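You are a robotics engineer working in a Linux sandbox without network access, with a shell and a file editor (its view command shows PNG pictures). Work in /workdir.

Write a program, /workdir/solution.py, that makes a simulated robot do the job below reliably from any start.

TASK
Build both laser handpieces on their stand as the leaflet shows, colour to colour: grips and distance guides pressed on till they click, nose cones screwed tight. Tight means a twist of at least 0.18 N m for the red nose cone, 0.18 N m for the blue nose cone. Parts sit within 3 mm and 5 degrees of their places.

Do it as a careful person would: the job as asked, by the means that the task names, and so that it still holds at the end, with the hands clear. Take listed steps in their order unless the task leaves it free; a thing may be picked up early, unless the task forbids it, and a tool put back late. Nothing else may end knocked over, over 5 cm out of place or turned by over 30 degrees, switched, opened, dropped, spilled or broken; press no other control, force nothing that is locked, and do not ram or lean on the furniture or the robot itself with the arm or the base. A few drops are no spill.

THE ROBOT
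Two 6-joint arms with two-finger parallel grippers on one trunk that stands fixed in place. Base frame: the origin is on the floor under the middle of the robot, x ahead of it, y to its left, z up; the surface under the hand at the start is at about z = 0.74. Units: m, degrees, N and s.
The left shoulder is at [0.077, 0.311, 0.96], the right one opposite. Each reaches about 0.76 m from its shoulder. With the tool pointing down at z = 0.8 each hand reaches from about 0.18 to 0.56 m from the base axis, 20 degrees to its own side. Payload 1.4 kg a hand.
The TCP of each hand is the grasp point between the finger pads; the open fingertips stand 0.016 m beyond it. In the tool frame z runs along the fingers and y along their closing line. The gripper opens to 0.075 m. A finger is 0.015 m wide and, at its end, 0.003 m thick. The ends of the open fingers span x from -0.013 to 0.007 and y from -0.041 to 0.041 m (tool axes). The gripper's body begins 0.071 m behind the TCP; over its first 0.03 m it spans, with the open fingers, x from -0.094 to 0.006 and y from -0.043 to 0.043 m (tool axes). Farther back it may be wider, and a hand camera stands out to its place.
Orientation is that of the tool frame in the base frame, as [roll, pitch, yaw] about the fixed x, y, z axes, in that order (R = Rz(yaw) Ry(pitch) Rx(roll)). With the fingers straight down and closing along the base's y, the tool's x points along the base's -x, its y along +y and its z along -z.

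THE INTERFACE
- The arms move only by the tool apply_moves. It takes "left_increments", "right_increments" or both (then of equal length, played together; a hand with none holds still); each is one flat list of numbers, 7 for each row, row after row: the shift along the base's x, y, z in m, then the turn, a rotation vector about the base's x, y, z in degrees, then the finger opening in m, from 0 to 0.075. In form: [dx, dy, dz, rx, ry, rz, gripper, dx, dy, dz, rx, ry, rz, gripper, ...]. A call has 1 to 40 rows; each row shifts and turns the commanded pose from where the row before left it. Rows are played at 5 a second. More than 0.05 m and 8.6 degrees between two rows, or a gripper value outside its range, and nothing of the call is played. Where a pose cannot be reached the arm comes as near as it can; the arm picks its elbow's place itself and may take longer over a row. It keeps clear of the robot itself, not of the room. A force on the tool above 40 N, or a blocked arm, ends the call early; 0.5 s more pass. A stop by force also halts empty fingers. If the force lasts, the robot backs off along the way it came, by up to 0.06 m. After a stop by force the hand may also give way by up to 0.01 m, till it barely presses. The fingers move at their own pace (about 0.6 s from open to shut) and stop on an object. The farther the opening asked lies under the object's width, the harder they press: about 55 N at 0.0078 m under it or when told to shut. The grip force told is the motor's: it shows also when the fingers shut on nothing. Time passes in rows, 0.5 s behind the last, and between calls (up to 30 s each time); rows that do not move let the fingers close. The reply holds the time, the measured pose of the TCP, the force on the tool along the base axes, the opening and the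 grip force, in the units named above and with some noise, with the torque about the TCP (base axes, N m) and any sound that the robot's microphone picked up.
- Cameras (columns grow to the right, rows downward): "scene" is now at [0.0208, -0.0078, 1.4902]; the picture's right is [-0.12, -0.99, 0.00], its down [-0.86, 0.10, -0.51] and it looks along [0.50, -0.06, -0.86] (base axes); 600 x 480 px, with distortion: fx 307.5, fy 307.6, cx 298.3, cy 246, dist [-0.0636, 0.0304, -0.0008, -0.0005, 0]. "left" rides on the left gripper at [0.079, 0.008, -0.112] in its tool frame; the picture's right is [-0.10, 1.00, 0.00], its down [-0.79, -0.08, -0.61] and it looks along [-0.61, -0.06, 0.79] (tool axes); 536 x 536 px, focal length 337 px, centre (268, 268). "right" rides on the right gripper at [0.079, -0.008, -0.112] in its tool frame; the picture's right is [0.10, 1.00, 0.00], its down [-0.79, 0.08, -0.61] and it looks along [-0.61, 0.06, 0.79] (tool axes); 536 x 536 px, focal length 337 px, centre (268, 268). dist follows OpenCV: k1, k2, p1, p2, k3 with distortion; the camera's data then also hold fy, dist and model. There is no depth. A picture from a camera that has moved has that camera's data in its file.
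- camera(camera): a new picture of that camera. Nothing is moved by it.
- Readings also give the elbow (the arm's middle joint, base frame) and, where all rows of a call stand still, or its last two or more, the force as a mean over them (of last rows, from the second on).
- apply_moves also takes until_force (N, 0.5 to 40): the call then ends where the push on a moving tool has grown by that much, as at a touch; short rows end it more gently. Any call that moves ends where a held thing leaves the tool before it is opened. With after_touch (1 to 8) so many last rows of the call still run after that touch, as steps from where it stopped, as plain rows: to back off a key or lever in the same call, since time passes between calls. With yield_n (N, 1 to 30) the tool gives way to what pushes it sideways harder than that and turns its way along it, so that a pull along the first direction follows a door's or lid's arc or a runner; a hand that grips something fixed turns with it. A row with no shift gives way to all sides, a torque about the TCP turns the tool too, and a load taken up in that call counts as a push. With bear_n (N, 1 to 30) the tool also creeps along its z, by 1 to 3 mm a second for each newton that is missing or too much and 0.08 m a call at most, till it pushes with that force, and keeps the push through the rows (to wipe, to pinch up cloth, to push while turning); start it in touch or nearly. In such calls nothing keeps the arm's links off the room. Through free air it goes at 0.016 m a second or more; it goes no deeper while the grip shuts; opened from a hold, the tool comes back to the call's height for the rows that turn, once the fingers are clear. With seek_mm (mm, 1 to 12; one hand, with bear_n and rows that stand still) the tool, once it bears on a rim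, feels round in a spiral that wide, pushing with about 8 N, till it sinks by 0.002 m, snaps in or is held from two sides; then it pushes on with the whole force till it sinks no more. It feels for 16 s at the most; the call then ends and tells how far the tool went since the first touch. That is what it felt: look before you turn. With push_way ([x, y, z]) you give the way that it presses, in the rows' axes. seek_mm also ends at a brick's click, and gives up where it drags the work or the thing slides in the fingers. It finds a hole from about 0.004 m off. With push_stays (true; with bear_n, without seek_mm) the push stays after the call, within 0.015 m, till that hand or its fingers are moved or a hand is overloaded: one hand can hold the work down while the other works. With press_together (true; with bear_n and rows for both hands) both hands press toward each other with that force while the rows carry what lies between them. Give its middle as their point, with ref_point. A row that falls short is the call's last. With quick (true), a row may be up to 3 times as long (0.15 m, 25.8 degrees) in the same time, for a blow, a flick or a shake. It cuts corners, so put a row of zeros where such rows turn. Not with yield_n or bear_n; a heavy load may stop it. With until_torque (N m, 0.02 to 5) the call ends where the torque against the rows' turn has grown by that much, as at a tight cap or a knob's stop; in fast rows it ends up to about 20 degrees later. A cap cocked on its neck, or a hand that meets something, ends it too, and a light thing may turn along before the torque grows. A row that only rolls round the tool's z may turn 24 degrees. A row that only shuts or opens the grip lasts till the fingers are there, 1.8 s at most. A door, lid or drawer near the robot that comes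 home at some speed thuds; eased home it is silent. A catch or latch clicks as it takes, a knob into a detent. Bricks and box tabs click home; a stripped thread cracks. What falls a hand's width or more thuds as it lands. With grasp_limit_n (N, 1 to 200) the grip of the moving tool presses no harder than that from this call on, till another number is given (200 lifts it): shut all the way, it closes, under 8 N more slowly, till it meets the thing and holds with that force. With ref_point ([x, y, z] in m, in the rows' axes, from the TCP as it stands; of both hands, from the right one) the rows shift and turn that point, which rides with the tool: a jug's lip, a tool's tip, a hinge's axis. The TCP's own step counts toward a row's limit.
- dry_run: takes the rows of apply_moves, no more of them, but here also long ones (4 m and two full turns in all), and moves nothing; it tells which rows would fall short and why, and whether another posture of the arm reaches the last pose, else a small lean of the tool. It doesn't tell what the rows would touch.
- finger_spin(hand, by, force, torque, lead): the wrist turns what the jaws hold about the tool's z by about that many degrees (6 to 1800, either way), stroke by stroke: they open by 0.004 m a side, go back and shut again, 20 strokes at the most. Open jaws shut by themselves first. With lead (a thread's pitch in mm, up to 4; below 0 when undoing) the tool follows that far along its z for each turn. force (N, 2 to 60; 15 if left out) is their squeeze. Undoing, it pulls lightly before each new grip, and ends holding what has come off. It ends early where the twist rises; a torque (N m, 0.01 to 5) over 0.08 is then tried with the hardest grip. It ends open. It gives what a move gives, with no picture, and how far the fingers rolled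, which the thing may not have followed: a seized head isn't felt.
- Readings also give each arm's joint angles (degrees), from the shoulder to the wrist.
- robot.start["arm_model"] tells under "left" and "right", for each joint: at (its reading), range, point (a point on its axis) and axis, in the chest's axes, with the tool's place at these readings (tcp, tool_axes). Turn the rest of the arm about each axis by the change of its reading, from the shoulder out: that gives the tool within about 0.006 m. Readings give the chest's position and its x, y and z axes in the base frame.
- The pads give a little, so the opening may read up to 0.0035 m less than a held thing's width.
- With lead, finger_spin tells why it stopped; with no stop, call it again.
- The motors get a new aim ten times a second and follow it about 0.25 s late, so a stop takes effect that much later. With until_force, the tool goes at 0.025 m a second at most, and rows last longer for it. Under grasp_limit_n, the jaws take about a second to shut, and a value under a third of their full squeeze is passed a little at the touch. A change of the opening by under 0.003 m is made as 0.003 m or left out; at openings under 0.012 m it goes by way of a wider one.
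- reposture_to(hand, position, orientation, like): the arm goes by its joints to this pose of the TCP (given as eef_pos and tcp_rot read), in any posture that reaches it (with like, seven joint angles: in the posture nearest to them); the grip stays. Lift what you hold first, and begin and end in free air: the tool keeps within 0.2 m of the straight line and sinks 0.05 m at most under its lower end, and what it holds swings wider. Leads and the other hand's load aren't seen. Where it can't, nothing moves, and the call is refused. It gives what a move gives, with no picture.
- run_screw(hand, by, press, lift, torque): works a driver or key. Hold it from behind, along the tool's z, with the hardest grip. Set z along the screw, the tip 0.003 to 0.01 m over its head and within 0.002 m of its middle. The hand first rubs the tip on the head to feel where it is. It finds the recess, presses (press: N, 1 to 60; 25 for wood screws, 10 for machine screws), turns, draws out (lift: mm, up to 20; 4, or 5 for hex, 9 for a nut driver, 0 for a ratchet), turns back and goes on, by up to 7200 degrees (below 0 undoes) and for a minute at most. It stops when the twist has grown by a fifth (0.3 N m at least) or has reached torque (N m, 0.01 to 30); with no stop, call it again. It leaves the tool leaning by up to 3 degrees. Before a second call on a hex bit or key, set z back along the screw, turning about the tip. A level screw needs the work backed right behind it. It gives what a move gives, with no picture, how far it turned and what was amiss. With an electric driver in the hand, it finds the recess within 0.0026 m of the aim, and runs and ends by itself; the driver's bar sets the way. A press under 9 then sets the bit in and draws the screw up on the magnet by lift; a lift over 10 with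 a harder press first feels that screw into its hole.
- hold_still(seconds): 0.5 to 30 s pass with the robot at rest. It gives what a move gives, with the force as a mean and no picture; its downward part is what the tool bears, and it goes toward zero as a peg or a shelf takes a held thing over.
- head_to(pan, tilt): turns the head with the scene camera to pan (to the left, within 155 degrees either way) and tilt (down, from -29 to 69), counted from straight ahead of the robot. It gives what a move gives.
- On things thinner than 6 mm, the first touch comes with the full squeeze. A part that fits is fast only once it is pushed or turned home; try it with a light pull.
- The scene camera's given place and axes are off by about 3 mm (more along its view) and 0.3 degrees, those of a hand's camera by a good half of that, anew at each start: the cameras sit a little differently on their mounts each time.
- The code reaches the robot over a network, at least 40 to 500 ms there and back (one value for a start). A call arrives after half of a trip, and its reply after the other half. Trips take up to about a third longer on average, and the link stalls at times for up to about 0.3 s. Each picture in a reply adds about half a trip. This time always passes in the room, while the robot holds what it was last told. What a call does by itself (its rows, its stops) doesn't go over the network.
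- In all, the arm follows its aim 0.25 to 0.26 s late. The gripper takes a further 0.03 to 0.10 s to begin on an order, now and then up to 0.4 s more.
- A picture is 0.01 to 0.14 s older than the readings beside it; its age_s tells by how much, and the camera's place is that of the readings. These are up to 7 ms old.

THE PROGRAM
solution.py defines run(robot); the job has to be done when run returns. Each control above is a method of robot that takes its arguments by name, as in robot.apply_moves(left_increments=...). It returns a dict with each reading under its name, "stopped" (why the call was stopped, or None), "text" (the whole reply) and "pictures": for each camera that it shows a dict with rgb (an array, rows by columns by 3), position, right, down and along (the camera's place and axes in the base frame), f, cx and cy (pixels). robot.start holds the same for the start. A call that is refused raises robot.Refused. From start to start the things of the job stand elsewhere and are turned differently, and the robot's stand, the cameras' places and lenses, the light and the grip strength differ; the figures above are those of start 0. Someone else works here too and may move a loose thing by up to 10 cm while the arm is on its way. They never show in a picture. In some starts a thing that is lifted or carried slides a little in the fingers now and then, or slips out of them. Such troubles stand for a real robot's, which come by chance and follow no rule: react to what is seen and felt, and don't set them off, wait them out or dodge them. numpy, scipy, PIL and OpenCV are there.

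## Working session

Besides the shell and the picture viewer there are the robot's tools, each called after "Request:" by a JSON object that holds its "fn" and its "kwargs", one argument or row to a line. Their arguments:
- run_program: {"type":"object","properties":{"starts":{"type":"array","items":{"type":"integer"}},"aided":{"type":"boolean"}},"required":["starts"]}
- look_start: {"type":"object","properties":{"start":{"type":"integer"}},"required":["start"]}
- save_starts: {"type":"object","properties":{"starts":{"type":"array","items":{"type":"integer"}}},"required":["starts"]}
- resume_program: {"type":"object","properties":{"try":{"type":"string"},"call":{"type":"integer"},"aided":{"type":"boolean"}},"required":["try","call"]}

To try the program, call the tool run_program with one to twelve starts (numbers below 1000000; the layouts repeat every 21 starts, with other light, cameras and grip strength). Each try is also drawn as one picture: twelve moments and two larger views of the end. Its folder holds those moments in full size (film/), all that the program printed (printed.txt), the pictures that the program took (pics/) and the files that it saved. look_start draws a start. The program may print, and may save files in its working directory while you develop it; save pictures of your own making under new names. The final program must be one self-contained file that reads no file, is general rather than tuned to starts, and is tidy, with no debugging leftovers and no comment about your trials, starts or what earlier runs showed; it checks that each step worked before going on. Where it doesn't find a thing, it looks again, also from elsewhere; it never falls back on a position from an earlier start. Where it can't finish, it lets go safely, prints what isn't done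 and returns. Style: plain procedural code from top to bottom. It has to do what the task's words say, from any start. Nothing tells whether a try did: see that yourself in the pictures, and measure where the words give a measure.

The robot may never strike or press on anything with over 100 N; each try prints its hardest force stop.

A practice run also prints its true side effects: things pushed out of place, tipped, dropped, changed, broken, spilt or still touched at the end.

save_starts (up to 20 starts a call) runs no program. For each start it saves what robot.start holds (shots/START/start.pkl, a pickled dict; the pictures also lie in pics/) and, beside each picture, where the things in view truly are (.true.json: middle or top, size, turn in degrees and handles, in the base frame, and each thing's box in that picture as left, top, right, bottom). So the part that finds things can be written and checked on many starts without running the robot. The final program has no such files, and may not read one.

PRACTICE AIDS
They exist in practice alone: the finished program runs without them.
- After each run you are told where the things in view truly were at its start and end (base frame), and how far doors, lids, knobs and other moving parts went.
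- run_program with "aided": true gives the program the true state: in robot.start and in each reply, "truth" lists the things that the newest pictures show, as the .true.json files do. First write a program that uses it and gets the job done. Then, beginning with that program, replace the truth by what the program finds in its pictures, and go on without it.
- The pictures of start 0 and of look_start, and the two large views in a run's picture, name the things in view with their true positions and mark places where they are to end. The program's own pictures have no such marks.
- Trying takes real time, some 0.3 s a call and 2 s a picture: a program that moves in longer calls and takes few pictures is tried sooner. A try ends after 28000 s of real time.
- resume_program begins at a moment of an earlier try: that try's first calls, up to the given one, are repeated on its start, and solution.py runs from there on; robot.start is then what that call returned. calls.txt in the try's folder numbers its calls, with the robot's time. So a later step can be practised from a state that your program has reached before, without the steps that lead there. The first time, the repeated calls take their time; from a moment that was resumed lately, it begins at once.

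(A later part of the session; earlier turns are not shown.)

View /tmp/m.png

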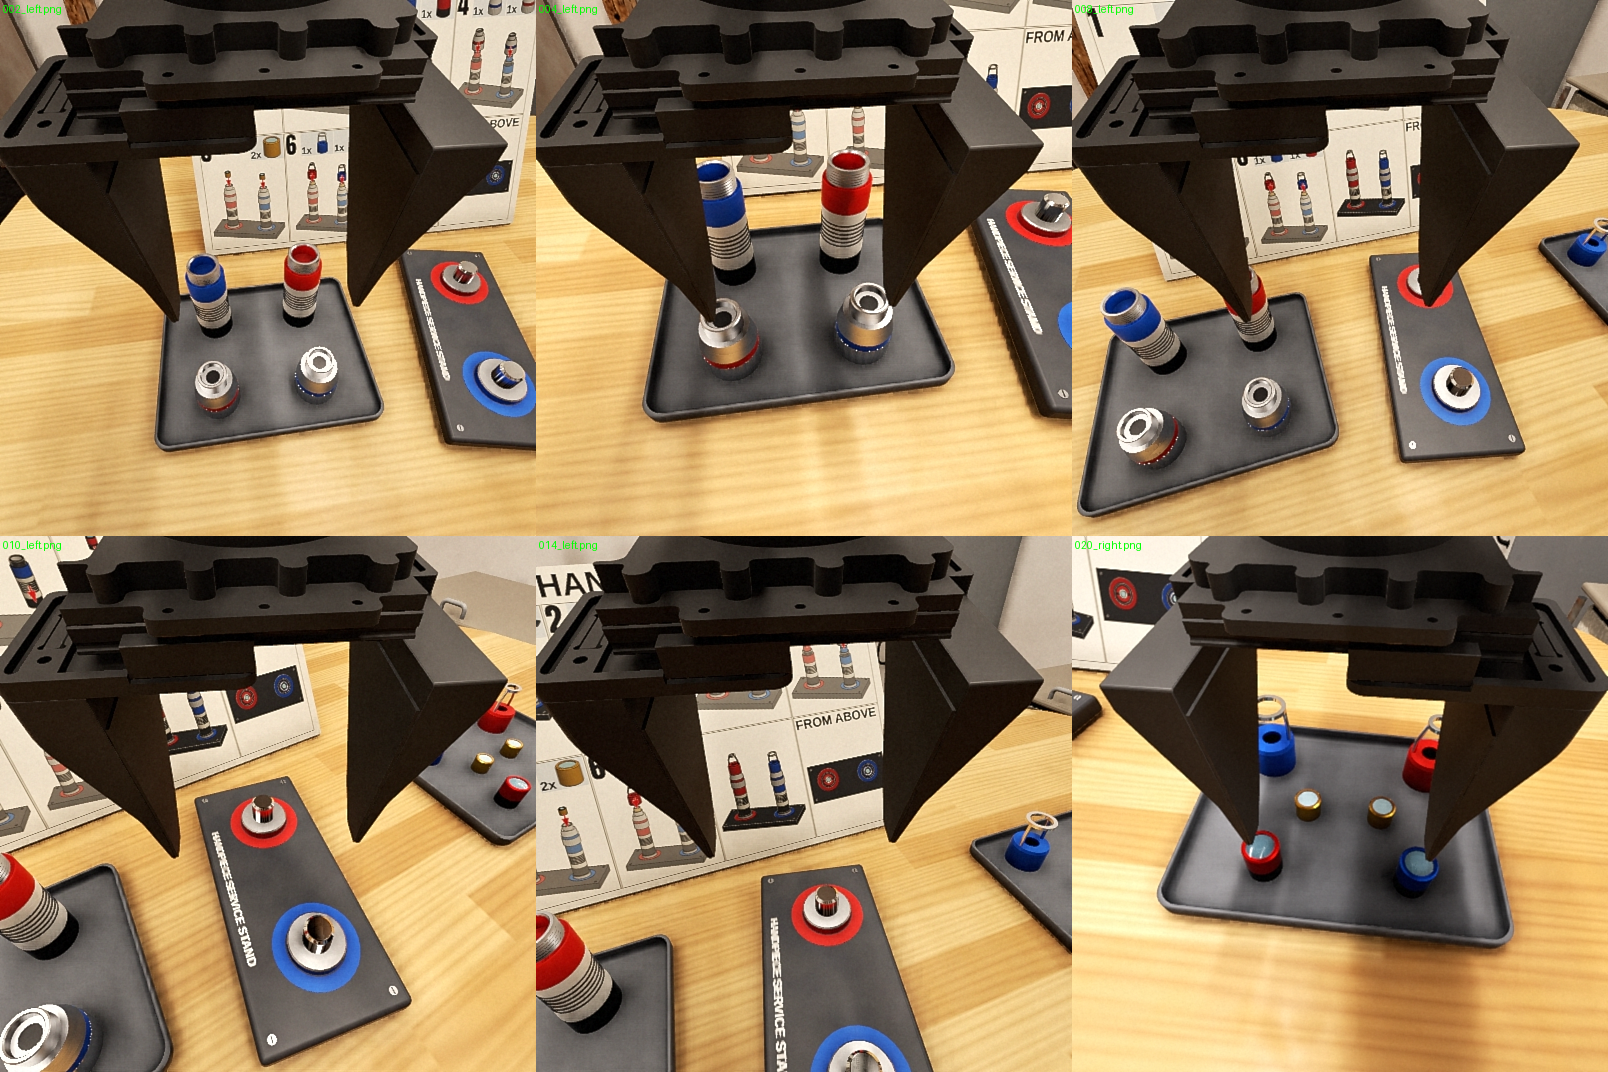

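```bash
cd /workdir; cat > dev/kin.py <<'EOF'
import numpy as np, pickle
from scipy.spatial.transform import Rotation as Rot
J=[0,1,3,4,5,6]
def rotm(v):
    a=np.linalg.norm(v)
    if a<1e-12: return np.eye(3)
    k=np.asarray(v)/a; K=np.array([[0,-k[2],k[1]],[k[2],0,-k[0]],[-k[1],k[0],0]])
    return np.eye(3)+np.sin(a)*K+(1-np.cos(a))*K@K
def logm(R): return Rot.from_matrix(R).as_rotvec()
class Arm:
    def __init__(s,start,h):
        m=start['arm_model'][h]; s.h=h
        s.at=np.radians(m['at'])[J]; s.rng=np.radians(m['range'])[J]
        s.c=np.array([0,0,0.96])
        s.pt=np.array(m['point'])[J]+s.c; s.ax=np.array(m['axis'])[J]; s.ax/=np.linalg.norm(s.ax,axis=1)[:,None]
        s.tcp=np.array(m['tcp'])+s.c; s.R=Rot.from_matrix(np.array(m['tool_axes']).T).as_matrix()
    def fk(s,q,jac=False):
        R=np.eye(3);t=np.zeros(3);P=[];A=[]
        for i in range(6):
            p=R@s.pt[i]+t; a=R@s.ax[i]; P.append(p);A.append(a)
            Q=rotm(a*(q[i]-s.at[i])); R=Q@R; t=Q@(t-p)+p
        p=R@s.tcp+t; Rt=R@s.R
        if jac: 
            P=np.array(P);A=np.array(A)
            return p,Rt,np.vstack([np.cross(A,p-P).T,A.T]),P,A
        return p,Rt
    def ik(s,p,R,q0=None,lim=False):
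        if q0 is None:
            q0=np.radians([0,40,60,60,90,0.]); 
        q=q0.copy()
        for it in range(60):
            pp,RR,Jm,_,_=s.fk(q,True)
            e=np.r_[p-pp,0.2*logm(R@RR.T)]; Jm[3:]*=0.2
            if np.linalg.norm(e)<1e-6: break
            dq=np.linalg.solve(Jm.T@Jm+1e-5*np.eye(6),Jm.T@e); dq*=min(1,0.3/np.abs(dq).max())
            q+=dq
            if lim: q=np.clip(q,s.rng[:,0],s.rng[:,1])
        return q,np.linalg.norm(e)
    def margin(s,q): return np.degrees(np.minimum(q-s.rng[:,0],s.rng[:,1]-q))
def Rdown(yaw=0,pitch=0):
    return rotm([0,0,np.radians(yaw)])@rotm([0,-np.radians(pitch),0])@np.diag([-1.,1,-1])
def pose(r,h):
    return np.array(r[h+'_eef_pos']), Rot.from_euler('xyz',r[h+'_tcp_rot'],degrees=True).as_matrix()
def joints(r,h): return np.radians(r[h+'_joint angles'])[J]
EOF
cat > /tmp/t.py <<'EOF'
import sys; sys.path.insert(0,'/workdir/dev')
from kin import *
np.set_printoptions(precision=4,suppress=True,linewidth=200)
st=pickle.load(open('/workdir/shots/0/start.pkl','rb'))
A=Arm(st,'left');B=Arm(st,'right')
for r in pickle.load(open('/workdir/runs/004_start0/log.pkl','rb')):
    if 'time' in r:
        for a in (A,B):
            p,R=a.fk(joints(r,a.h)); p1,R1=pose(r,a.h); print((p-p1)*1000,np.degrees(logm(R@R1.T)),end=' | ')
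        print()
p,R,Jm,P,Ax=A.fk(np.radians([0,0,90,90,90,0]),True); print(p,R,P,Ax,sep='\n')
p,R,Jm,P,Ax=B.fk(np.radians([0,0,90,90,90,0]),True); print(p,R,P,Ax,sep='\n')
print('max radius from base axis, for yaw rel, pitch, z')
for yaw in (0,45,90,115):
  for pitch in (0,10,20,30,45):
    out=[]
    for z in (0.76,0.80,0.84,0.88,0.92,0.96,1.0):
        best=0;q=None
        for r in np.arange(0.35,0.75,0.005):
            q,e=A.ik(np.array([0.06+r,0.3,z]),Rdown(yaw,pitch),q)
            if e<1e-4 and A.margin(q).min()>0: best=r
            elif best: break
        out.append(round(float(best),3))
    print(yaw,pitch,out)
EOF
python3 /tmp/t.py
```

```text
[ 0.0652  0.3307 -0.2925] [-0.036   0.0008 -0.0026] | [ 0.1237 -0.1062 -0.2557] [ 0.0099 -0.058  -0.1039] | 
[-0.2464 -0.0366 -0.1142] [-0.0336  0.1006 -0.0025] | [ 0.3074  0.1557 -0.2557] [ 0.01   -0.058  -0.0039] | 
[ 0.0058 -0.2445 -0.3152] [-0.0496  0.0047 -0.0009] | [ 0.3074  0.1557 -0.2557] [ 0.01   -0.058  -0.0039] | 
[-0.0644 -0.02   -0.0675] [-0.0306  0.0435 -0.0026] | [ 0.4074  0.1557 -0.2557] [ 0.01   -0.058  -0.0039] | 
[0.128  0.1773 0.3122] [-0.0799 -0.0494 -0.0028] | [ 0.1237 -0.1062 -0.2557] [ 0.0099 -0.058  -0.1039] | 
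[ 0.2679  0.2483 -0.0399] [-0.0247  0.0273 -0.0026] | [ 0.3074  0.1557 -0.2557] [ 0.01   -0.058  -0.0039] | 
[-0.1205  0.3226  0.054 ] [0.0035 0.0843 0.1   ] | [ 0.4074  0.1557 -0.2557] [ 0.01   -0.058  -0.0039] | 
[ 0.2649  0.2546 -0.1622] [ 0.0126 -0.022   0.0973] | [ 0.3074  0.1557 -0.2557] [ 0.01   -0.058  -0.0039] | 
[ 0.3649  0.0546 -0.1622] [ 0.0126 -0.022  -0.0027] | [-0.2445 -0.3114 -0.1102] [ 0.0543  0.1142 -0.0025] | 
[0.311  0.0553 0.3109] [ 0.0114 -0.122  -0.0027] | [-0.1001 -0.0414  0.4871] [-0.0315  0.0154 -0.0033] | 
[0.281  0.3    1.0438]
[[-1.      0.      0.    ]
 [ 0.      1.     -0.0001]
 [-0.     -0.0001 -1.    ]]
[[0.06   0.3    0.9191]
 [0.08   0.3    0.96  ]
 [0.0799 0.3    1.224 ]
 [0.325  0.3    1.284 ]
 [0.3644 0.3    1.2101]
 [0.325  0.3    1.1747]]
[[ 0.      0.     -1.    ]
 [ 0.0001  1.      0.    ]
 [ 0.0001  1.      0.    ]
 [ 0.0001  1.     -0.    ]
 [ 1.     -0.0001 -0.    ]
 [-0.      0.0001  1.    ]]
[ 0.281  -0.3     1.0437]
[[-1.      0.      0.0001]
 [ 0.      1.      0.    ]
 [-0.0001  0.     -1.    ]]
[[ 0.06   -0.3     0.9191]
 [ 0.0801 -0.3     0.96  ]
 [ 0.08   -0.3     1.224 ]
 [ 0.325  -0.3     1.284 ]
 [ 0.3645 -0.3     1.2101]
 [ 0.325  -0.3     1.1747]]
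[[ 0.      0.      1.    ]
 [-0.0001  1.      0.    ]
 [-0.0001  1.      0.    ]
 [-0.0001  1.      0.    ]
 [-1.     -0.0001 -0.    ]
 [ 0.      0.     -1.    ]]
max radius from base axis, for yaw rel, pitch, z
0 0 [0.49, 0.485, 0.475, 0.46, 0.44, 0.405, 0.35]
0 10 [0.53, 0.525, 0.515, 0.505, 0.49, 0.465, 0.435]
0 20 [0.575, 0.57, 0.56, 0.55, 0.535, 0.515, 0.49]
0 30 [0.615, 0.61, 0.605, 0.595, 0.58, 0.56, 0.54]
0 45 [0.675, 0.67, 0.665, 0.66, 0.645, 0.63, 0.615]
45 0 [0.5, 0.495, 0.485, 0.475, 0.45, 0.415, 0.365]
45 10 [0.53, 0.525, 0.52, 0.505, 0.49, 0.465, 0.425]
45 20 [0.56, 0.555, 0.55, 0.535, 0.52, 0.5, 0.475]
45 30 [0.59, 0.585, 0.58, 0.565, 0.555, 0.535, 0.51]
45 45 [0.63, 0.63, 0.625, 0.615, 0.6, 0.585, 0.565]
90 0 [0.53, 0.525, 0.515, 0.505, 0.48, 0.445, 0.395]
90 10 [0.53, 0.525, 0.52, 0.505, 0.48, 0.445, 0.39]
90 20 [0.53, 0.525, 0.515, 0.5, 0.475, 0.44, 0.38]
90 30 [0.525, 0.52, 0.51, 0.495, 0.47, 0.43, 0.355]
90 45 [0.515, 0.51, 0.495, 0.475, 0.445, 0.385, 0.0]
115 0 [0.55, 0.545, 0.535, 0.52, 0.5, 0.465, 0.415]
115 10 [0.535, 0.525, 0.515, 0.495, 0.47, 0.425, 0.35]
115 20 [0.0, 0.0, 0.0, 0.0, 0.0, 0.0, 0.0]
115 30 [0.0, 0.0, 0.0, 0.0, 0.0, 0.0, 0.0]
115 45 [0.0, 0.0, 0.0, 0.0, 0.0, 0.0, 0.0]
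```

```bash
cd /workdir; cat > /tmp/body.py <<'EOF'
def run(robot):
    st=robot.start; last=st
    arms={h:Arm(st,h) for h in ('left','right')}
    cmd={h:pose(st,h) for h in arms}
    log=[];rng=np.random.default_rng(1)
    def go(h,p,R,g=0.075,tag='',wait=0):
        nonlocal last
        p0,R0=cmd[h]
        d=np.array(p)-p0; rv=np.degrees(logm(R@R0.T))
        n=int(max(1,np.ceil(np.linalg.norm(d)/0.03),np.ceil(np.linalg.norm(rv)/6)))
        rows=list(np.r_[d/n,rv/n,g])*n+[0,0,0,0,0,0,g]*wait
        last=robot.apply_moves(**{h+'_increments':[float(x) for x in rows]})
        cmd[h]=(np.array(p,float),R)
        extra=[l for l in last['text'].split('\n') if not l.startswith(('left_','right_','chest','head','time')) and 'allow a turn' not in l]
        if extra: print(extra)
        r={k:v for k,v in last.items() if k not in('truth','pictures')}
        r.update(h=h,cmd=cmd[h],tag=tag); log.append(r)
    def pic(h):
        log[-1]['pic']=robot.camera(camera=h)['pictures'][h]
    t0=time.time()
    for h,s in (('left',1),('right',-1)):
        k=0
        while k<24:
            p=np.array([rng.uniform(0.33,0.5),s*rng.uniform(-0.02,0.35),rng.uniform(0.9,1.02)])
            az=np.degrees(np.arctan2(p[1]-s*0.3,p[0]-0.06))
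            R=Rdown(az*0.7-s*8+rng.uniform(-25,25),rng.uniform(5,45))
            q,e=arms[h].ik(p,R)
            if e>1e-4 or arms[h].margin(q).min()<14: continue
            go(h,p,R,tag='cal',wait=2); pic(h); k+=1
        p=np.array([0.48,s*0.05,0.93]);R=Rdown(-s*30,45)
        go(h,p,R,tag='hy',wait=2)
        if h=='left':
          for ax in range(3):
            for stp in [1]*6+[-1]*12+[1]*6:
                p=p+np.eye(3)[ax]*0.002*stp; go(h,p,R,tag='hy')
        go(h,[0.3,s*0.42,0.98],Rdown(0,10))
    print('real',time.time()-t0)
    pickle.dump(dict(log=log,start=st),open('log.pkl','wb'))
EOF
(echo "import time"; cat dev/kin.py /tmp/body.py) > solution.py
```

```text
(no output)
```

Request:
{"fn": "run_program", "kwargs": {
  "starts": [0,21,42],
  "aided": true
}}

```text
start 0: the program ran to its end; ended at 203 s after 172 calls; force stops 0; side effects: none; picture: runs/005_start0/film.png
truly, at the start (base frame, m): handpiece stand middle [0.516, 0.048, 0.762], turned 168.0 degrees; red focus lens middle [0.48, -0.195, 0.757], turned -90.0 degrees; tip lens middle [0.525, -0.215, 0.752], turned -90.0 degrees; blue focus lens middle [0.48, -0.285, 0.757], turned -90.0 degrees; tip lens middle [0.525, -0.265, 0.752], turned -90.0 degrees; red handpiece grip middle [0.565, 0.215, 0.792], turned -90.0 degrees; red nose cone middle [0.485, 0.305, 0.77], turned -90.0 degrees; red distance guide middle [0.57, -0.298, 0.771], turned -90.0 degrees; blue handpiece grip middle [0.565, 0.305, 0.792], turned -90.0 degrees; blue nose cone middle [0.485, 0.215, 0.77], turned -90.0 degrees; blue distance guide middle [0.57, -0.182, 0.771], turned -90.0 degrees; grip tray middle [0.525, 0.26, 0.747], turned -90.0 degrees; optics tray middle [0.525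, -0.24, 0.747], turned -90.0 degrees
truly, at the end (base frame, m): handpiece stand middle [0.516, 0.048, 0.762], turned 168.0 degrees; red focus lens middle [0.48, -0.195, 0.757], turned -90.0 degrees; tip lens middle [0.525, -0.215, 0.752], turned -90.0 degrees; blue focus lens middle [0.48, -0.285, 0.757], turned -90.0 degrees; tip lens middle [0.525, -0.265, 0.752], turned -90.0 degrees; red handpiece grip middle [0.565, 0.215, 0.792], turned -90.0 degrees; red nose cone middle [0.485, 0.305, 0.77], turned -90.0 degrees; red distance guide middle [0.57, -0.298, 0.771], turned -90.0 degrees; blue handpiece grip middle [0.565, 0.305, 0.792], turned -90.0 degrees; blue nose cone middle [0.485, 0.215, 0.77], turned -90.0 degrees; blue distance guide middle [0.57, -0.182, 0.771], turned -90.0 degrees; grip tray middle [0.525, 0.26, 0.747], turned -90.0 degrees; optics tray middle [0.525, -0.24, 0.747], turned -90.0 degrees
real 220.78618597984314

start 21: the program ran to its end; ended at 259 s after 172 calls; force stops 0; side effects: none; picture: runs/005_start21/film.png
truly, at the start (base frame, m): handpiece stand middle [0.516, 0.048, 0.762], turned 168.0 degrees; red focus lens middle [0.48, -0.195, 0.757], turned -90.0 degrees; tip lens middle [0.525, -0.215, 0.752], turned -90.0 degrees; blue focus lens middle [0.48, -0.285, 0.757], turned -90.0 degrees; tip lens middle [0.525, -0.265, 0.752], turned -90.0 degrees; red handpiece grip middle [0.565, 0.215, 0.792], turned -90.0 degrees; red nose cone middle [0.485, 0.305, 0.77], turned -90.0 degrees; red distance guide middle [0.57, -0.298, 0.771], turned -90.0 degrees; blue handpiece grip middle [0.565, 0.305, 0.792], turned -90.0 degrees; blue nose cone middle [0.485, 0.215, 0.77], turned -90.0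 degrees; blue distance guide middle [0.57, -0.182, 0.771], turned -90.0 degrees; grip tray middle [0.525, 0.26, 0.747], turned -90.0 degrees; optics tray middle [0.525, -0.24, 0.747], turned -90.0 degrees
truly, at the end (base frame, m): handpiece stand middle [0.516, 0.048, 0.762], turned 168.0 degrees; red focus lens middle [0.48, -0.195, 0.757], turned -90.0 degrees; tip lens middle [0.525, -0.215, 0.752], turned -90.0 degrees; blue focus lens middle [0.48, -0.285, 0.757], turned -90.0 degrees; tip lens middle [0.525, -0.265, 0.752], turned -90.0 degrees; red handpiece grip middle [0.565, 0.215, 0.792], turned -90.0 degrees; red nose cone middle [0.485, 0.305, 0.77], turned -90.0 degrees; red distance guide middle [0.57, -0.298, 0.771], turned -90.0 degrees; blue handpiece grip middle [0.565, 0.305, 0.792], turned -90.0 degrees; blue nose cone middle [0.485, 0.215, 0.77], turned -90.0 degrees; blue distance guide middle [0.57, -0.182, 0.771], turned -90.0 degrees; grip tray middle [0.525, 0.26, 0.747], turned -90.0 degrees; optics tray middle [0.525, -0.24, 0.747], turned -90.0 degrees
real 266.49088883399963

start 42: the program ran to its end; ended at 208 s after 172 calls; force stops 0; side effects: none; picture: runs/005_start42/film.png
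truly, at the start (base frame, m): handpiece stand middle [0.516, 0.048, 0.762], turned 168.0 degrees; red focus lens middle [0.48, -0.195, 0.757], turned -90.0 degrees; tip lens middle [0.525, -0.215, 0.752], turned -90.0 degrees; blue focus lens middle [0.48, -0.285, 0.757], turned -90.0 degrees; tip lens middle [0.525, -0.265, 0.752], turned -90.0 degrees; red handpiece grip middle [0.565, 0.215, 0.792], turned -90.0 degrees; red nose cone middle [0.485, 0.305, 0.77], turned -90.0 degrees; red distance guide middle [0.57, -0.298, 0.771], turned -90.0 degrees; blue handpiece grip middle [0.565, 0.305, 0.792], turned -90.0 degrees; blue nose cone middle [0.485, 0.215, 0.77], turned -90.0 degrees; blue distance guide middle [0.57, -0.182, 0.771], turned -90.0 degrees; grip tray middle [0.525, 0.26, 0.747], turned -90.0 degrees; optics tray middle [0.525, -0.24, 0.747], turned -90.0 degrees
truly, at the end (base frame, m): handpiece stand middle [0.516, 0.048, 0.762], turned 168.0 degrees; red focus lens middle [0.48, -0.195, 0.757], turned -90.0 degrees; tip lens middle [0.525, -0.215, 0.752], turned -90.0 degrees; blue focus lens middle [0.48, -0.285, 0.757], turned -90.0 degrees; tip lens middle [0.525, -0.265, 0.752], turned -90.0 degrees; red handpiece grip middle [0.565, 0.215, 0.792], turned -90.0 degrees; red nose cone middle [0.485, 0.305, 0.77], turned -90.0 degrees; red distance guide middle [0.57, -0.298, 0.771], turned -90.0 degrees; blue handpiece grip middle [0.565, 0.305, 0.792], turned -90.0 degrees; blue nose cone middle [0.485, 0.215, 0.77], turned -90.0 degrees; blue distance guide middle [0.57, -0.182, 0.771], turned -90.0 degrees; grip tray middle [0.525, 0.26, 0.747], turned -90.0 degrees; optics tray middle [0.525, -0.24, 0.747], turned -90.0 degrees
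real 225.0949923992157
```

```bash
cd /workdir; cat > /tmp/t.py <<'EOF'
import sys; sys.path.insert(0,'/workdir/dev')
from kin import *
np.set_printoptions(precision=2,suppress=True,linewidth=200)
for s in (0,):
    D=pickle.load(open(f'/workdir/runs/005_start{s}/log.pkl','rb'))
    arms={h:Arm(D['start'],h) for h in ('left','right')}
    prev=None
    for r in D['log'][:97]:
        h=r['h'];a=arms[h]; q=joints(r,h); p,R=pose(r,h)
        q,_=a.ik(p,R,q)
        qc,_=a.ik(*r['cmd'],q)
        print(r['tag'],'dp',(p-r['cmd'][0])*1000,'dq',np.degrees(q-qc),'step',np.degrees(qc-prev) if prev is not None else '', 'F',r[h+'_contact_force'])
        prev=qc
EOF
python3 /tmp/t.py
```

```text
cal dp [-6.11  0.03  1.4 ] dq [-0.34 -0.59  0.31  1.14 -0.62 -0.35] step  F [-2.1, 0.6, 0.3]
cal dp [-1.27  2.75  1.7 ] dq [-0.35 -0.83  0.69 -0.39  0.29  0.29] step [  7.42   5.79 -15.09  20.26  -4.41 -17.08] F [-3.0, 0.3, -1.4]
cal dp [-2.5   5.29  2.03] dq [-0.78 -0.5   0.22  0.69 -0.67 -0.91] step [ 14.44   6.47  -6.72 -10.45   3.9   15.64] F [-1.4, 0.3, -0.6]
cal dp [ 0.81  2.   -0.07] dq [-0.24 -0.89  1.48 -1.24  0.2   0.45] step [ 20.78   7.67 -13.82   7.75  -6.47 -22.28] F [-2.8, 1.6, -0.9]
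cal dp [-2.16 -1.85 -4.42] dq [ 0.2   0.5  -0.03  0.28 -0.56 -0.67] step [ -4.13 -19.54  33.66 -38.36  23.05  33.67] F [2.0, -1.4, 0.6]
cal dp [ 0.29 -2.05 -0.53] dq [ 0.35  0.29 -0.29  0.11  0.31  0.46] step [-21.68  -8.32  16.21  -9.5  -36.84 -40.98] F [2.2, -0.6, 0.3]
cal dp [-0.13  2.43  3.98] dq [-0.36 -0.56 -0.07  0.39 -0.53 -0.7 ] step [ 27.5   17.28 -37.35  32.95  26.06  35.06] F [-2.7, 1.6, -0.8]
cal dp [-0.53 -0.17 -1.45] dq [ 0.21  0.3  -0.21  0.4   0.46  0.1 ] step [-43.16 -22.87  31.83 -16.87 -23.95 -35.89] F [2.3, -1.2, 0.4]
cal dp [-4.11 -0.23 -4.46] dq [ 0.12 -0.88  1.99 -1.27 -0.2  -0.01] step [19.7   0.31 -5.04  5.42  0.53  0.19] F [-1.6, 1.4, -0.8]
cal dp [-0.96 -3.63  0.81] dq [ 0.43 -0.93  1.17 -1.06 -0.43 -0.61] step [-11.98  23.46 -19.12  18.52  16.01  27.12] F [-3.4, -1.0, -0.9]
cal dp [ 5.44 -2.23  0.65] dq [ 0.12  0.62 -0.52 -0.76 -0.67 -0.69] step [ -2.25 -33.53  21.09   1.58   3.1    3.12] F [1.3, -0.9, 2.1]
cal dp [-2.29  6.68 -1.79] dq [-0.54 -0.78  1.04  0.48 -0.46  0.08] step [ 46.13  24.18 -14.7  -22.89   7.04   4.28] F [-2.0, 2.1, -1.4]
cal dp [ 0.78 -3.43 -3.52] dq [ 0.15  0.95 -0.37 -0.26 -0.53 -0.68] step [ -6.25 -13.96  18.47  -8.9    3.7    1.67] F [2.1, -2.0, 1.4]
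cal dp [-1.09 -0.62 -6.67] dq [ 0.33  0.18  1.21 -0.93  0.33  0.16] step [-16.75  -5.12  -7.86  25.66 -17.93 -21.33] F [-1.7, 0.4, -1.9]
cal dp [ 0.44 -1.48 -0.09] dq [-0.2   0.59 -0.58  0.41 -0.99 -0.84] step [ -6.08 -19.5   18.33  -9.48  13.29  17.4 ] F [1.5, -1.7, 2.1]
cal dp [-2.16  4.35 -1.02] dq [-0.22 -1.18  1.83 -1.    0.44  0.18] step [  9.67  37.55 -30.98  -4.66 -20.52 -25.47] F [-3.2, 1.7, -1.4]
cal dp [ 0.14 -1.53 -0.64] dq [ 0.05 -0.41  0.61 -0.75 -0.45  0.01] step [-26.04 -16.69  29.06   7.66   5.37  -0.87] F [2.0, -1.1, -0.1]
cal dp [3.17 3.13 3.05] dq [-0.52  0.26 -1.13  0.73  0.07  0.07] step [ 30.58  43.91 -65.2   24.15  -1.81  -8.95] F [-4.6, 2.9, -1.9]
cal dp [ 1.    3.41 -5.68] dq [-0.63  0.49  0.35  0.02 -0.8  -0.99] step [  5.97 -24.97  35.38 -30.06   4.57  20.04] F [1.9, -2.0, 0.5]
cal dp [ 1.14 -2.35 -2.98] dq [ 0.1   0.66 -0.2  -0.2  -0.55 -0.8 ] step [-15.24  -9.23   6.13  -0.14   5.32   7.21] F [1.5, -0.8, -0.9]
cal dp [ 3.79 -1.06  4.24] dq [-0.01 -0.45 -0.31 -0.56 -0.13 -0.88] step [-3.97  7.39  3.62 12.6   1.71 16.93] F [0.5, -0.6, 0.8]
cal dp [-0.57  3.12 -3.04] dq [-0.53  0.08  0.33  0.23 -0.7   0.16] step [ 25.65   2.27  -0.64 -19.22   5.37  -4.6 ] F [-1.3, 3.0, -0.5]
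cal dp [ 3.13 -2.51 -4.41] dq [ 0.19  0.8   0.2  -1.22  0.23 -0.03] step [-13.   -12.04   7.15  13.22  -6.87  -7.78] F [0.6, -1.0, -0.7]
cal dp [-0.61 -0.08 -3.38] dq [ 0.26 -0.34  1.19 -1.06  0.54 -0.05] step [-32.1    5.76 -14.97   9.89 -10.05 -23.87] F [-2.3, 0.2, -1.6]
hy dp [-2.9  7.7 -3.1] dq [-0.99 -0.49  0.78  0.81 -1.38 -0.99] step [ 30.48   9.82   9.38 -41.99   6.56  14.81] F [-2.7, 1.4, 0.3]
hy dp [-2.7  6.1 -1.8] dq [-0.81 -0.49  0.59  0.8  -1.25 -0.86] step [-0.15  0.36 -0.49  0.13 -0.1  -0.1 ] F [-1.7, 1.7, -0.9]
hy dp [-2.8  4.8 -1.6] dq [-0.64 -0.44  0.53  0.71 -1.13 -0.74] step [-0.14  0.36 -0.49  0.14 -0.1  -0.1 ] F [-2.9, 1.3, 0.0]
hy dp [-3.2  4.7 -2.5] dq [-0.59 -0.44  0.75  0.49 -1.1  -0.71] step [-0.14  0.36 -0.5   0.14 -0.1  -0.1 ] F [-2.8, 2.3, -0.3]
hy dp [-2.1  3.1 -1. ] dq [-0.39 -0.35  0.44  0.41 -0.76 -0.56] step [-0.14  0.36 -0.5   0.14 -0.1  -0.1 ] F [-3.2, 2.7, 0.0]
hy dp [-3.1  3.6 -2.6] dq [-0.36 -0.42  0.86  0.16 -0.67 -0.47] step [-0.14  0.36 -0.5   0.14 -0.1  -0.1 ] F [-1.3, 1.6, 0.0]
hy dp [-3.   2.4 -1.2] dq [-0.22 -0.48  0.73  0.15 -0.57 -0.37] step [-0.14  0.36 -0.51  0.15 -0.1  -0.1 ] F [-2.4, 1.7, -0.6]
hy dp [-1.6  1.5 -1. ] dq [-0.23 -0.21  0.35  0.15 -0.65 -0.45] step [ 0.14 -0.36  0.51 -0.15  0.1   0.1 ] F [1.0, 0.8, 0.9]
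hy dp [ 0.3  1.4 -1.1] dq [-0.32  0.15 -0.12  0.27 -0.6  -0.51] step [ 0.14 -0.36  0.5  -0.14  0.1   0.1 ] F [0.0, 0.3, 0.8]
hy dp [ 1.   2.2 -3. ] dq [-0.46  0.43 -0.18  0.24 -0.71 -0.61] step [ 0.14 -0.36  0.5  -0.14  0.1   0.1 ] F [2.4, -0.2, 0.3]
hy dp [ 2.2  1.8 -3.7] dq [-0.5   0.85 -0.7   0.55 -0.73 -0.64] step [ 0.14 -0.36  0.5  -0.14  0.1   0.1 ] F [3.0, -1.9, 0.1]
hy dp [ 1.7  2.3 -6.4] dq [-0.53  1.06 -0.51  0.45 -0.76 -0.66] step [ 0.14 -0.36  0.49 -0.14  0.1   0.1 ] F [2.6, -0.5, 0.3]
hy dp [ 1.2  3.1 -7.1] dq [-0.59  0.93 -0.16  0.23 -0.8  -0.7 ] step [ 0.15 -0.36  0.49 -0.13  0.1   0.1 ] F [2.0, -0.2, 0.8]
hy dp [ 0.8  2.8 -8. ] dq [-0.53  1.01 -0.11  0.19 -0.76 -0.66] step [ 0.15 -0.35  0.49 -0.13  0.1   0.1 ] F [3.1, -1.7, 1.3]
hy dp [ 0.5  1.7 -7.6] dq [-0.38  1.05 -0.24  0.29 -0.66 -0.54] step [ 0.15 -0.35  0.48 -0.13  0.1   0.1 ] F [2.6, -0.5, 0.4]
hy dp [ 0.8  2.5 -6.9] dq [-0.54  0.91 -0.16  0.24 -0.87 -0.66] step [ 0.15 -0.35  0.48 -0.12  0.11  0.11] F [2.9, -1.5, 1.2]
hy dp [ 0.5  2.4 -6.2] dq [-0.47  0.82 -0.19  0.37 -0.72 -0.61] step [ 0.15 -0.35  0.47 -0.12  0.11  0.11] F [2.3, -1.0, -0.1]
hy dp [ 1.   1.6 -5.3] dq [-0.41  0.87 -0.42  0.44 -0.68 -0.56] step [ 0.15 -0.35  0.47 -0.12  0.11  0.11] F [4.0, -0.9, 1.2]
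hy dp [ 1.1  2.1 -6.8] dq [-0.48  1.05 -0.41  0.45 -0.74 -0.61] step [ 0.15 -0.35  0.47 -0.12  0.11  0.11] F [2.8, -1.7, 0.5]
hy dp [-0.9  2.1 -6.9] dq [-0.33  0.71  0.07  0.31 -0.63 -0.5 ] step [-0.15  0.35 -0.47  0.12 -0.11 -0.11] F [2.7, -0.7, -0.5]
hy dp [-2.5  2.5 -6.9] dq [-0.26  0.39  0.5   0.2  -0.58 -0.45] step [-0.15  0.35 -0.47  0.12 -0.11 -0.11] F [0.2, -0.2, -0.3]
hy dp [-3.9  2.7 -6.3] dq [-0.15  0.02  0.91  0.06 -0.43 -0.31] step [-0.15  0.35 -0.47  0.12 -0.11 -0.11] F [-2.4, 0.9, -0.5]
hy dp [-2.9  1.9 -2.4] dq [-0.11 -0.33  0.79 -0.07 -0.32 -0.21] step [-0.15  0.35 -0.48  0.12 -0.11 -0.11] F [-2.5, 0.9, -0.6]
hy dp [-3.9  2.2 -2.5] dq [-0.11 -0.53  1.09 -0.17 -0.42 -0.22] step [-0.15  0.35 -0.48  0.13 -0.1  -0.1 ] F [-2.4, 0.9, 0.0]
hy dp [-4.6  1.8 -3.6] dq [ 0.01 -0.48  1.23 -0.25 -0.27 -0.06] step [-0.15  0.35 -0.49  0.13 -0.1  -0.1 ] F [-2.2, 0.4, -0.3]
hy dp [-3.   1.1 -2.9] dq [ 0.02 -0.23  0.78 -0.15 -0.12  0.09] step [-0.24 -0.21  0.29 -0.08 -0.17 -0.17] F [-1.8, 1.6, -0.3]
hy dp [-2.1  0.9 -2.9] dq [ 0.04 -0.05  0.53 -0.08  0.07  0.17] step [-0.25 -0.21  0.29 -0.08 -0.17 -0.17] F [-0.8, -0.2, 0.8]
hy dp [-1.   0.5 -3. ] dq [ 0.01  0.2   0.22 -0.01  0.05  0.15] step [-0.25 -0.21  0.28 -0.08 -0.18 -0.18] F [0.0, -0.6, 1.5]
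hy dp [-0.1 -0.  -3. ] dq [ 0.01  0.41 -0.07  0.06  0.05  0.15] step [-0.25 -0.21  0.28 -0.07 -0.18 -0.18] F [-1.2, -0.6, -0.3]
hy dp [ 0.8 -0.4 -3. ] dq [-0.01  0.61 -0.35  0.13  0.04  0.14] step [-0.25 -0.21  0.28 -0.07 -0.18 -0.18] F [0.4, -0.7, 0.6]
hy dp [-0.4 -0.5 -5.4] dq [ 0.09  0.74 -0.12  0.08  0.11  0.21] step [-0.25 -0.2   0.28 -0.07 -0.18 -0.18] F [3.0, -1.7, 0.2]
hy dp [-0.5  1.4 -5.5] dq [-0.14  0.6   0.05  0.16 -0.05  0.04] step [ 0.25  0.2  -0.28  0.07  0.18  0.18] F [1.3, -1.3, -0.5]
hy dp [-0.7  2.6 -5.6] dq [-0.29  0.44  0.28  0.08 -0.23 -0.14] step [ 0.25  0.21 -0.28  0.07  0.18  0.18] F [0.4, -0.7, -0.6]
hy dp [-1.5  3.7 -5.6] dq [-0.39  0.19  0.63 -0.01 -0.38 -0.28] step [ 0.25  0.21 -0.28  0.07  0.18  0.18] F [-1.0, 0.3, 0.3]
hy dp [-1.6  5.4 -5.5] dq [-0.6  -0.07  1.01 -0.24 -0.52 -0.42] step [ 0.25  0.21 -0.28  0.08  0.18  0.18] F [-1.6, 1.1, -0.6]
hy dp [-2.7  5.  -5.2] dq [-0.53 -0.25  1.19 -0.24 -0.69 -0.59] step [ 0.25  0.21 -0.29  0.08  0.17  0.17] F [-1.5, 1.4, -0.3]
hy dp [-2.   5.8 -3.9] dq [-0.7  -0.42  1.22 -0.3  -0.87 -0.78] step [ 0.24  0.21 -0.29  0.08  0.17  0.17] F [-3.5, 2.8, 0.2]
hy dp [-1.   4.7 -2.2] dq [-0.63 -0.42  0.98 -0.37 -0.83 -0.73] step [ 0.24  0.21 -0.29  0.08  0.17  0.17] F [-2.6, 2.1, -0.4]
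hy dp [-0.5  3.4 -0.8] dq [-0.54 -0.46  0.88 -0.53 -0.87 -0.67] step [ 0.24  0.22 -0.3   0.09  0.17  0.17] F [-2.1, 1.1, -0.8]
hy dp [-0.4  3.4 -0.1] dq [-0.55 -0.55  0.9  -0.56 -0.87 -0.67] step [ 0.24  0.22 -0.3   0.09  0.17  0.17] F [-1.9, 2.1, -0.6]
hy dp [-0.5  2.9 -0.4] dq [-0.44 -0.5   0.9  -0.62 -0.69 -0.59] step [ 0.24  0.22 -0.3   0.09  0.17  0.17] F [-2.0, 1.4, -0.6]
hy dp [-0.5  4.2 -0.7] dq [-0.59 -0.62  1.15 -0.74 -0.8  -0.7 ] step [ 0.24  0.22 -0.31  0.09  0.17  0.17] F [-0.6, 0.9, -0.3]
hy dp [ 0.   4.6 -0.4] dq [-0.67 -0.6   1.05 -0.67 -0.86 -0.76] step [ 0.24  0.22 -0.31  0.09  0.17  0.17] F [-1.6, 2.9, -1.0]
hy dp [ 0.2  2.9 -0.4] dq [-0.49 -0.38  0.74 -0.58 -0.72 -0.63] step [-0.24 -0.22  0.31 -0.09 -0.17 -0.17] F [-1.3, 1.1, -0.1]
hy dp [ 0.9  2.1 -0.7] dq [-0.42 -0.14  0.48 -0.55 -0.61 -0.51] step [-0.24 -0.22  0.31 -0.09 -0.17 -0.17] F [-3.1, 0.9, 0.0]
hy dp [ 1.1  0.6 -0.5] dq [-0.24  0.05  0.17 -0.43 -0.4  -0.31] step [-0.24 -0.22  0.3  -0.09 -0.17 -0.17] F [0.1, -0.4, 0.5]
hy dp [ 1.  -1.2 -0.8] dq [-0.01  0.24 -0.03 -0.42 -0.25 -0.15] step [-0.24 -0.22  0.3  -0.09 -0.17 -0.17] F [0.5, -0.6, 1.2]
hy dp [ 0.4 -1.6 -2.2] dq [ 0.1   0.44 -0.15 -0.2  -0.1   0.  ] step [-0.24 -0.22  0.3  -0.09 -0.17 -0.17] F [1.5, -1.2, -0.7]
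hy dp [ 0.5 -1.3 -4. ] dq [ 0.1   0.66 -0.14 -0.23  0.04  0.15] step [-0.24 -0.21  0.29 -0.08 -0.17 -0.17] F [1.6, -1.7, 0.7]
hy dp [ 0.4 -1.4 -6. ] dq [ 0.12  0.79  0.17 -0.66  0.05  0.16] step [-0.   -0.13 -0.3   0.43  0.   -0.  ] F [1.3, -0.6, 0.1]
hy dp [-0.4 -0.8 -8.7] dq [ 0.1   0.93  0.45 -0.78  0.03  0.15] step [ 0.   -0.13 -0.3   0.43  0.   -0.  ] F [-2.2, 0.9, -1.9]
hy dp [ -1.2   0.3 -10.8] dq [ 0.03  0.97  0.72 -0.79 -0.02  0.1 ] step [-0.   -0.13 -0.3   0.43 -0.    0.  ] F [-1.6, 0.3, -1.6]
hy dp [ -1.3   0.4 -11.8] dq [ 0.02  1.06  0.78 -0.84 -0.03  0.1 ] step [-0.   -0.12 -0.31  0.43  0.   -0.  ] F [-0.5, -0.3, -0.9]
hy dp [ -1.5   0.7 -12.7] dq [-0.    1.09  0.89 -0.88 -0.05  0.08] step [-0.   -0.12 -0.31  0.43 -0.    0.  ] F [-0.6, -0.3, -1.7]
hy dp [ -1.2   0.6 -12.6] dq [-0.01  1.08  0.94 -1.02 -0.05  0.07] step [-0.   -0.12 -0.31  0.43 -0.   -0.  ] F [-0.6, -0.3, -1.5]
hy dp [ -1.    0.9 -10.5] dq [-0.06  0.96  0.61 -0.57 -0.09  0.04] step [-0.    0.12  0.31 -0.43 -0.    0.  ] F [0.4, -0.2, -1.7]
hy dp [-1.   0.8 -8.5] dq [-0.01  0.85  0.28 -0.13  0.05  0.08] step [ 0.    0.12  0.31 -0.43  0.   -0.  ] F [0.0, -1.1, -0.3]
hy dp [-0.9  0.1 -6.3] dq [ 0.07  0.75 -0.05  0.2   0.11  0.13] step [ 0.    0.12  0.31 -0.43  0.    0.  ] F [0.1, -1.0, -0.1]
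hy dp [-0.1  0.3 -4. ] dq [-0.05  0.61 -0.29  0.38 -0.08  0.04] step [-0.    0.13  0.3  -0.43 -0.    0.  ] F [3.5, -2.8, 1.1]
hy dp [ 0.2  0.  -2.8] dq [-0.04  0.5  -0.31  0.31 -0.06  0.05] step [ 0.    0.13  0.3  -0.43  0.   -0.  ] F [1.9, -1.0, 1.1]
hy dp [-0.3  0.4 -2.9] dq [-0.05  0.38 -0.12  0.24 -0.07  0.04] step [-0.    0.13  0.3  -0.43 -0.    0.  ] F [1.2, -1.4, 0.6]
hy dp [-0.3  0.4 -1.5] dq [-0.05  0.29 -0.32  0.54 -0.07  0.04] step [ 0.    0.13  0.29 -0.43  0.    0.  ] F [1.3, -0.6, 0.9]
hy dp [0.4 0.1 0.2] dq [-0.06  0.1  -0.25  0.24 -0.07  0.03] step [-0.    0.14  0.29 -0.43 -0.   -0.  ] F [2.9, -1.9, 1.8]
hy dp [0.2 0.2 0.7] dq [-0.06  0.02 -0.25  0.33 -0.07  0.03] step [ 0.    0.14  0.29 -0.43  0.    0.  ] F [1.0, -1.3, 0.1]
hy dp [0.  0.4 2.1] dq [-0.07 -0.19 -0.24  0.43 -0.08  0.02] step [ 0.    0.14  0.28 -0.43  0.   -0.  ] F [-0.7, -1.2, 0.1]
hy dp [-0.1  0.3  3.3] dq [-0.05 -0.34 -0.26  0.5  -0.06  0.04] step [-0.    0.15  0.28 -0.43 -0.   -0.  ] F [0.3, -0.8, 0.6]
hy dp [-0.2  0.4  4. ] dq [-0.03 -0.43 -0.31  0.64  0.02  0.12] step [-0.    0.15  0.28 -0.42 -0.    0.  ] F [0.5, 0.7, 1.2]
hy dp [-0.2  0.5  2.1] dq [-0.04 -0.3  -0.04  0.23  0.01  0.11] step [ 0.   -0.15 -0.28  0.42  0.    0.  ] F [-0.6, 0.1, 1.2]
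hy dp [-0.2  0.5  0.2] dq [-0.04 -0.16  0.23 -0.17  0.01  0.11] step [ 0.   -0.15 -0.28  0.43  0.    0.  ] F [0.9, 0.3, 0.0]
hy dp [-0.1  0.6 -1.8] dq [-0.06 -0.01  0.5  -0.59 -0.    0.1 ] step [ 0.   -0.14 -0.28  0.43  0.   -0.  ] F [-0.6, -0.6, -0.7]
hy dp [-0.8  0.9 -4.4] dq [-0.07  0.13  0.82 -0.85 -0.08  0.02] step [ 0.   -0.14 -0.29  0.43  0.    0.  ] F [-2.1, 0.6, -1.7]
hy dp [-1.1  1.3 -6.3] dq [-0.1   0.28  0.96 -0.93 -0.1   0.  ] step [-0.   -0.14 -0.29  0.43 -0.    0.  ] F [-0.9, 0.8, -1.2]
hy dp [-0.9  0.6 -6.2] dq [-0.03  0.37  0.8  -0.87 -0.05  0.05] step [ 0.   -0.13 -0.29  0.43  0.   -0.  ] F [-1.5, 1.2, -0.6]
```

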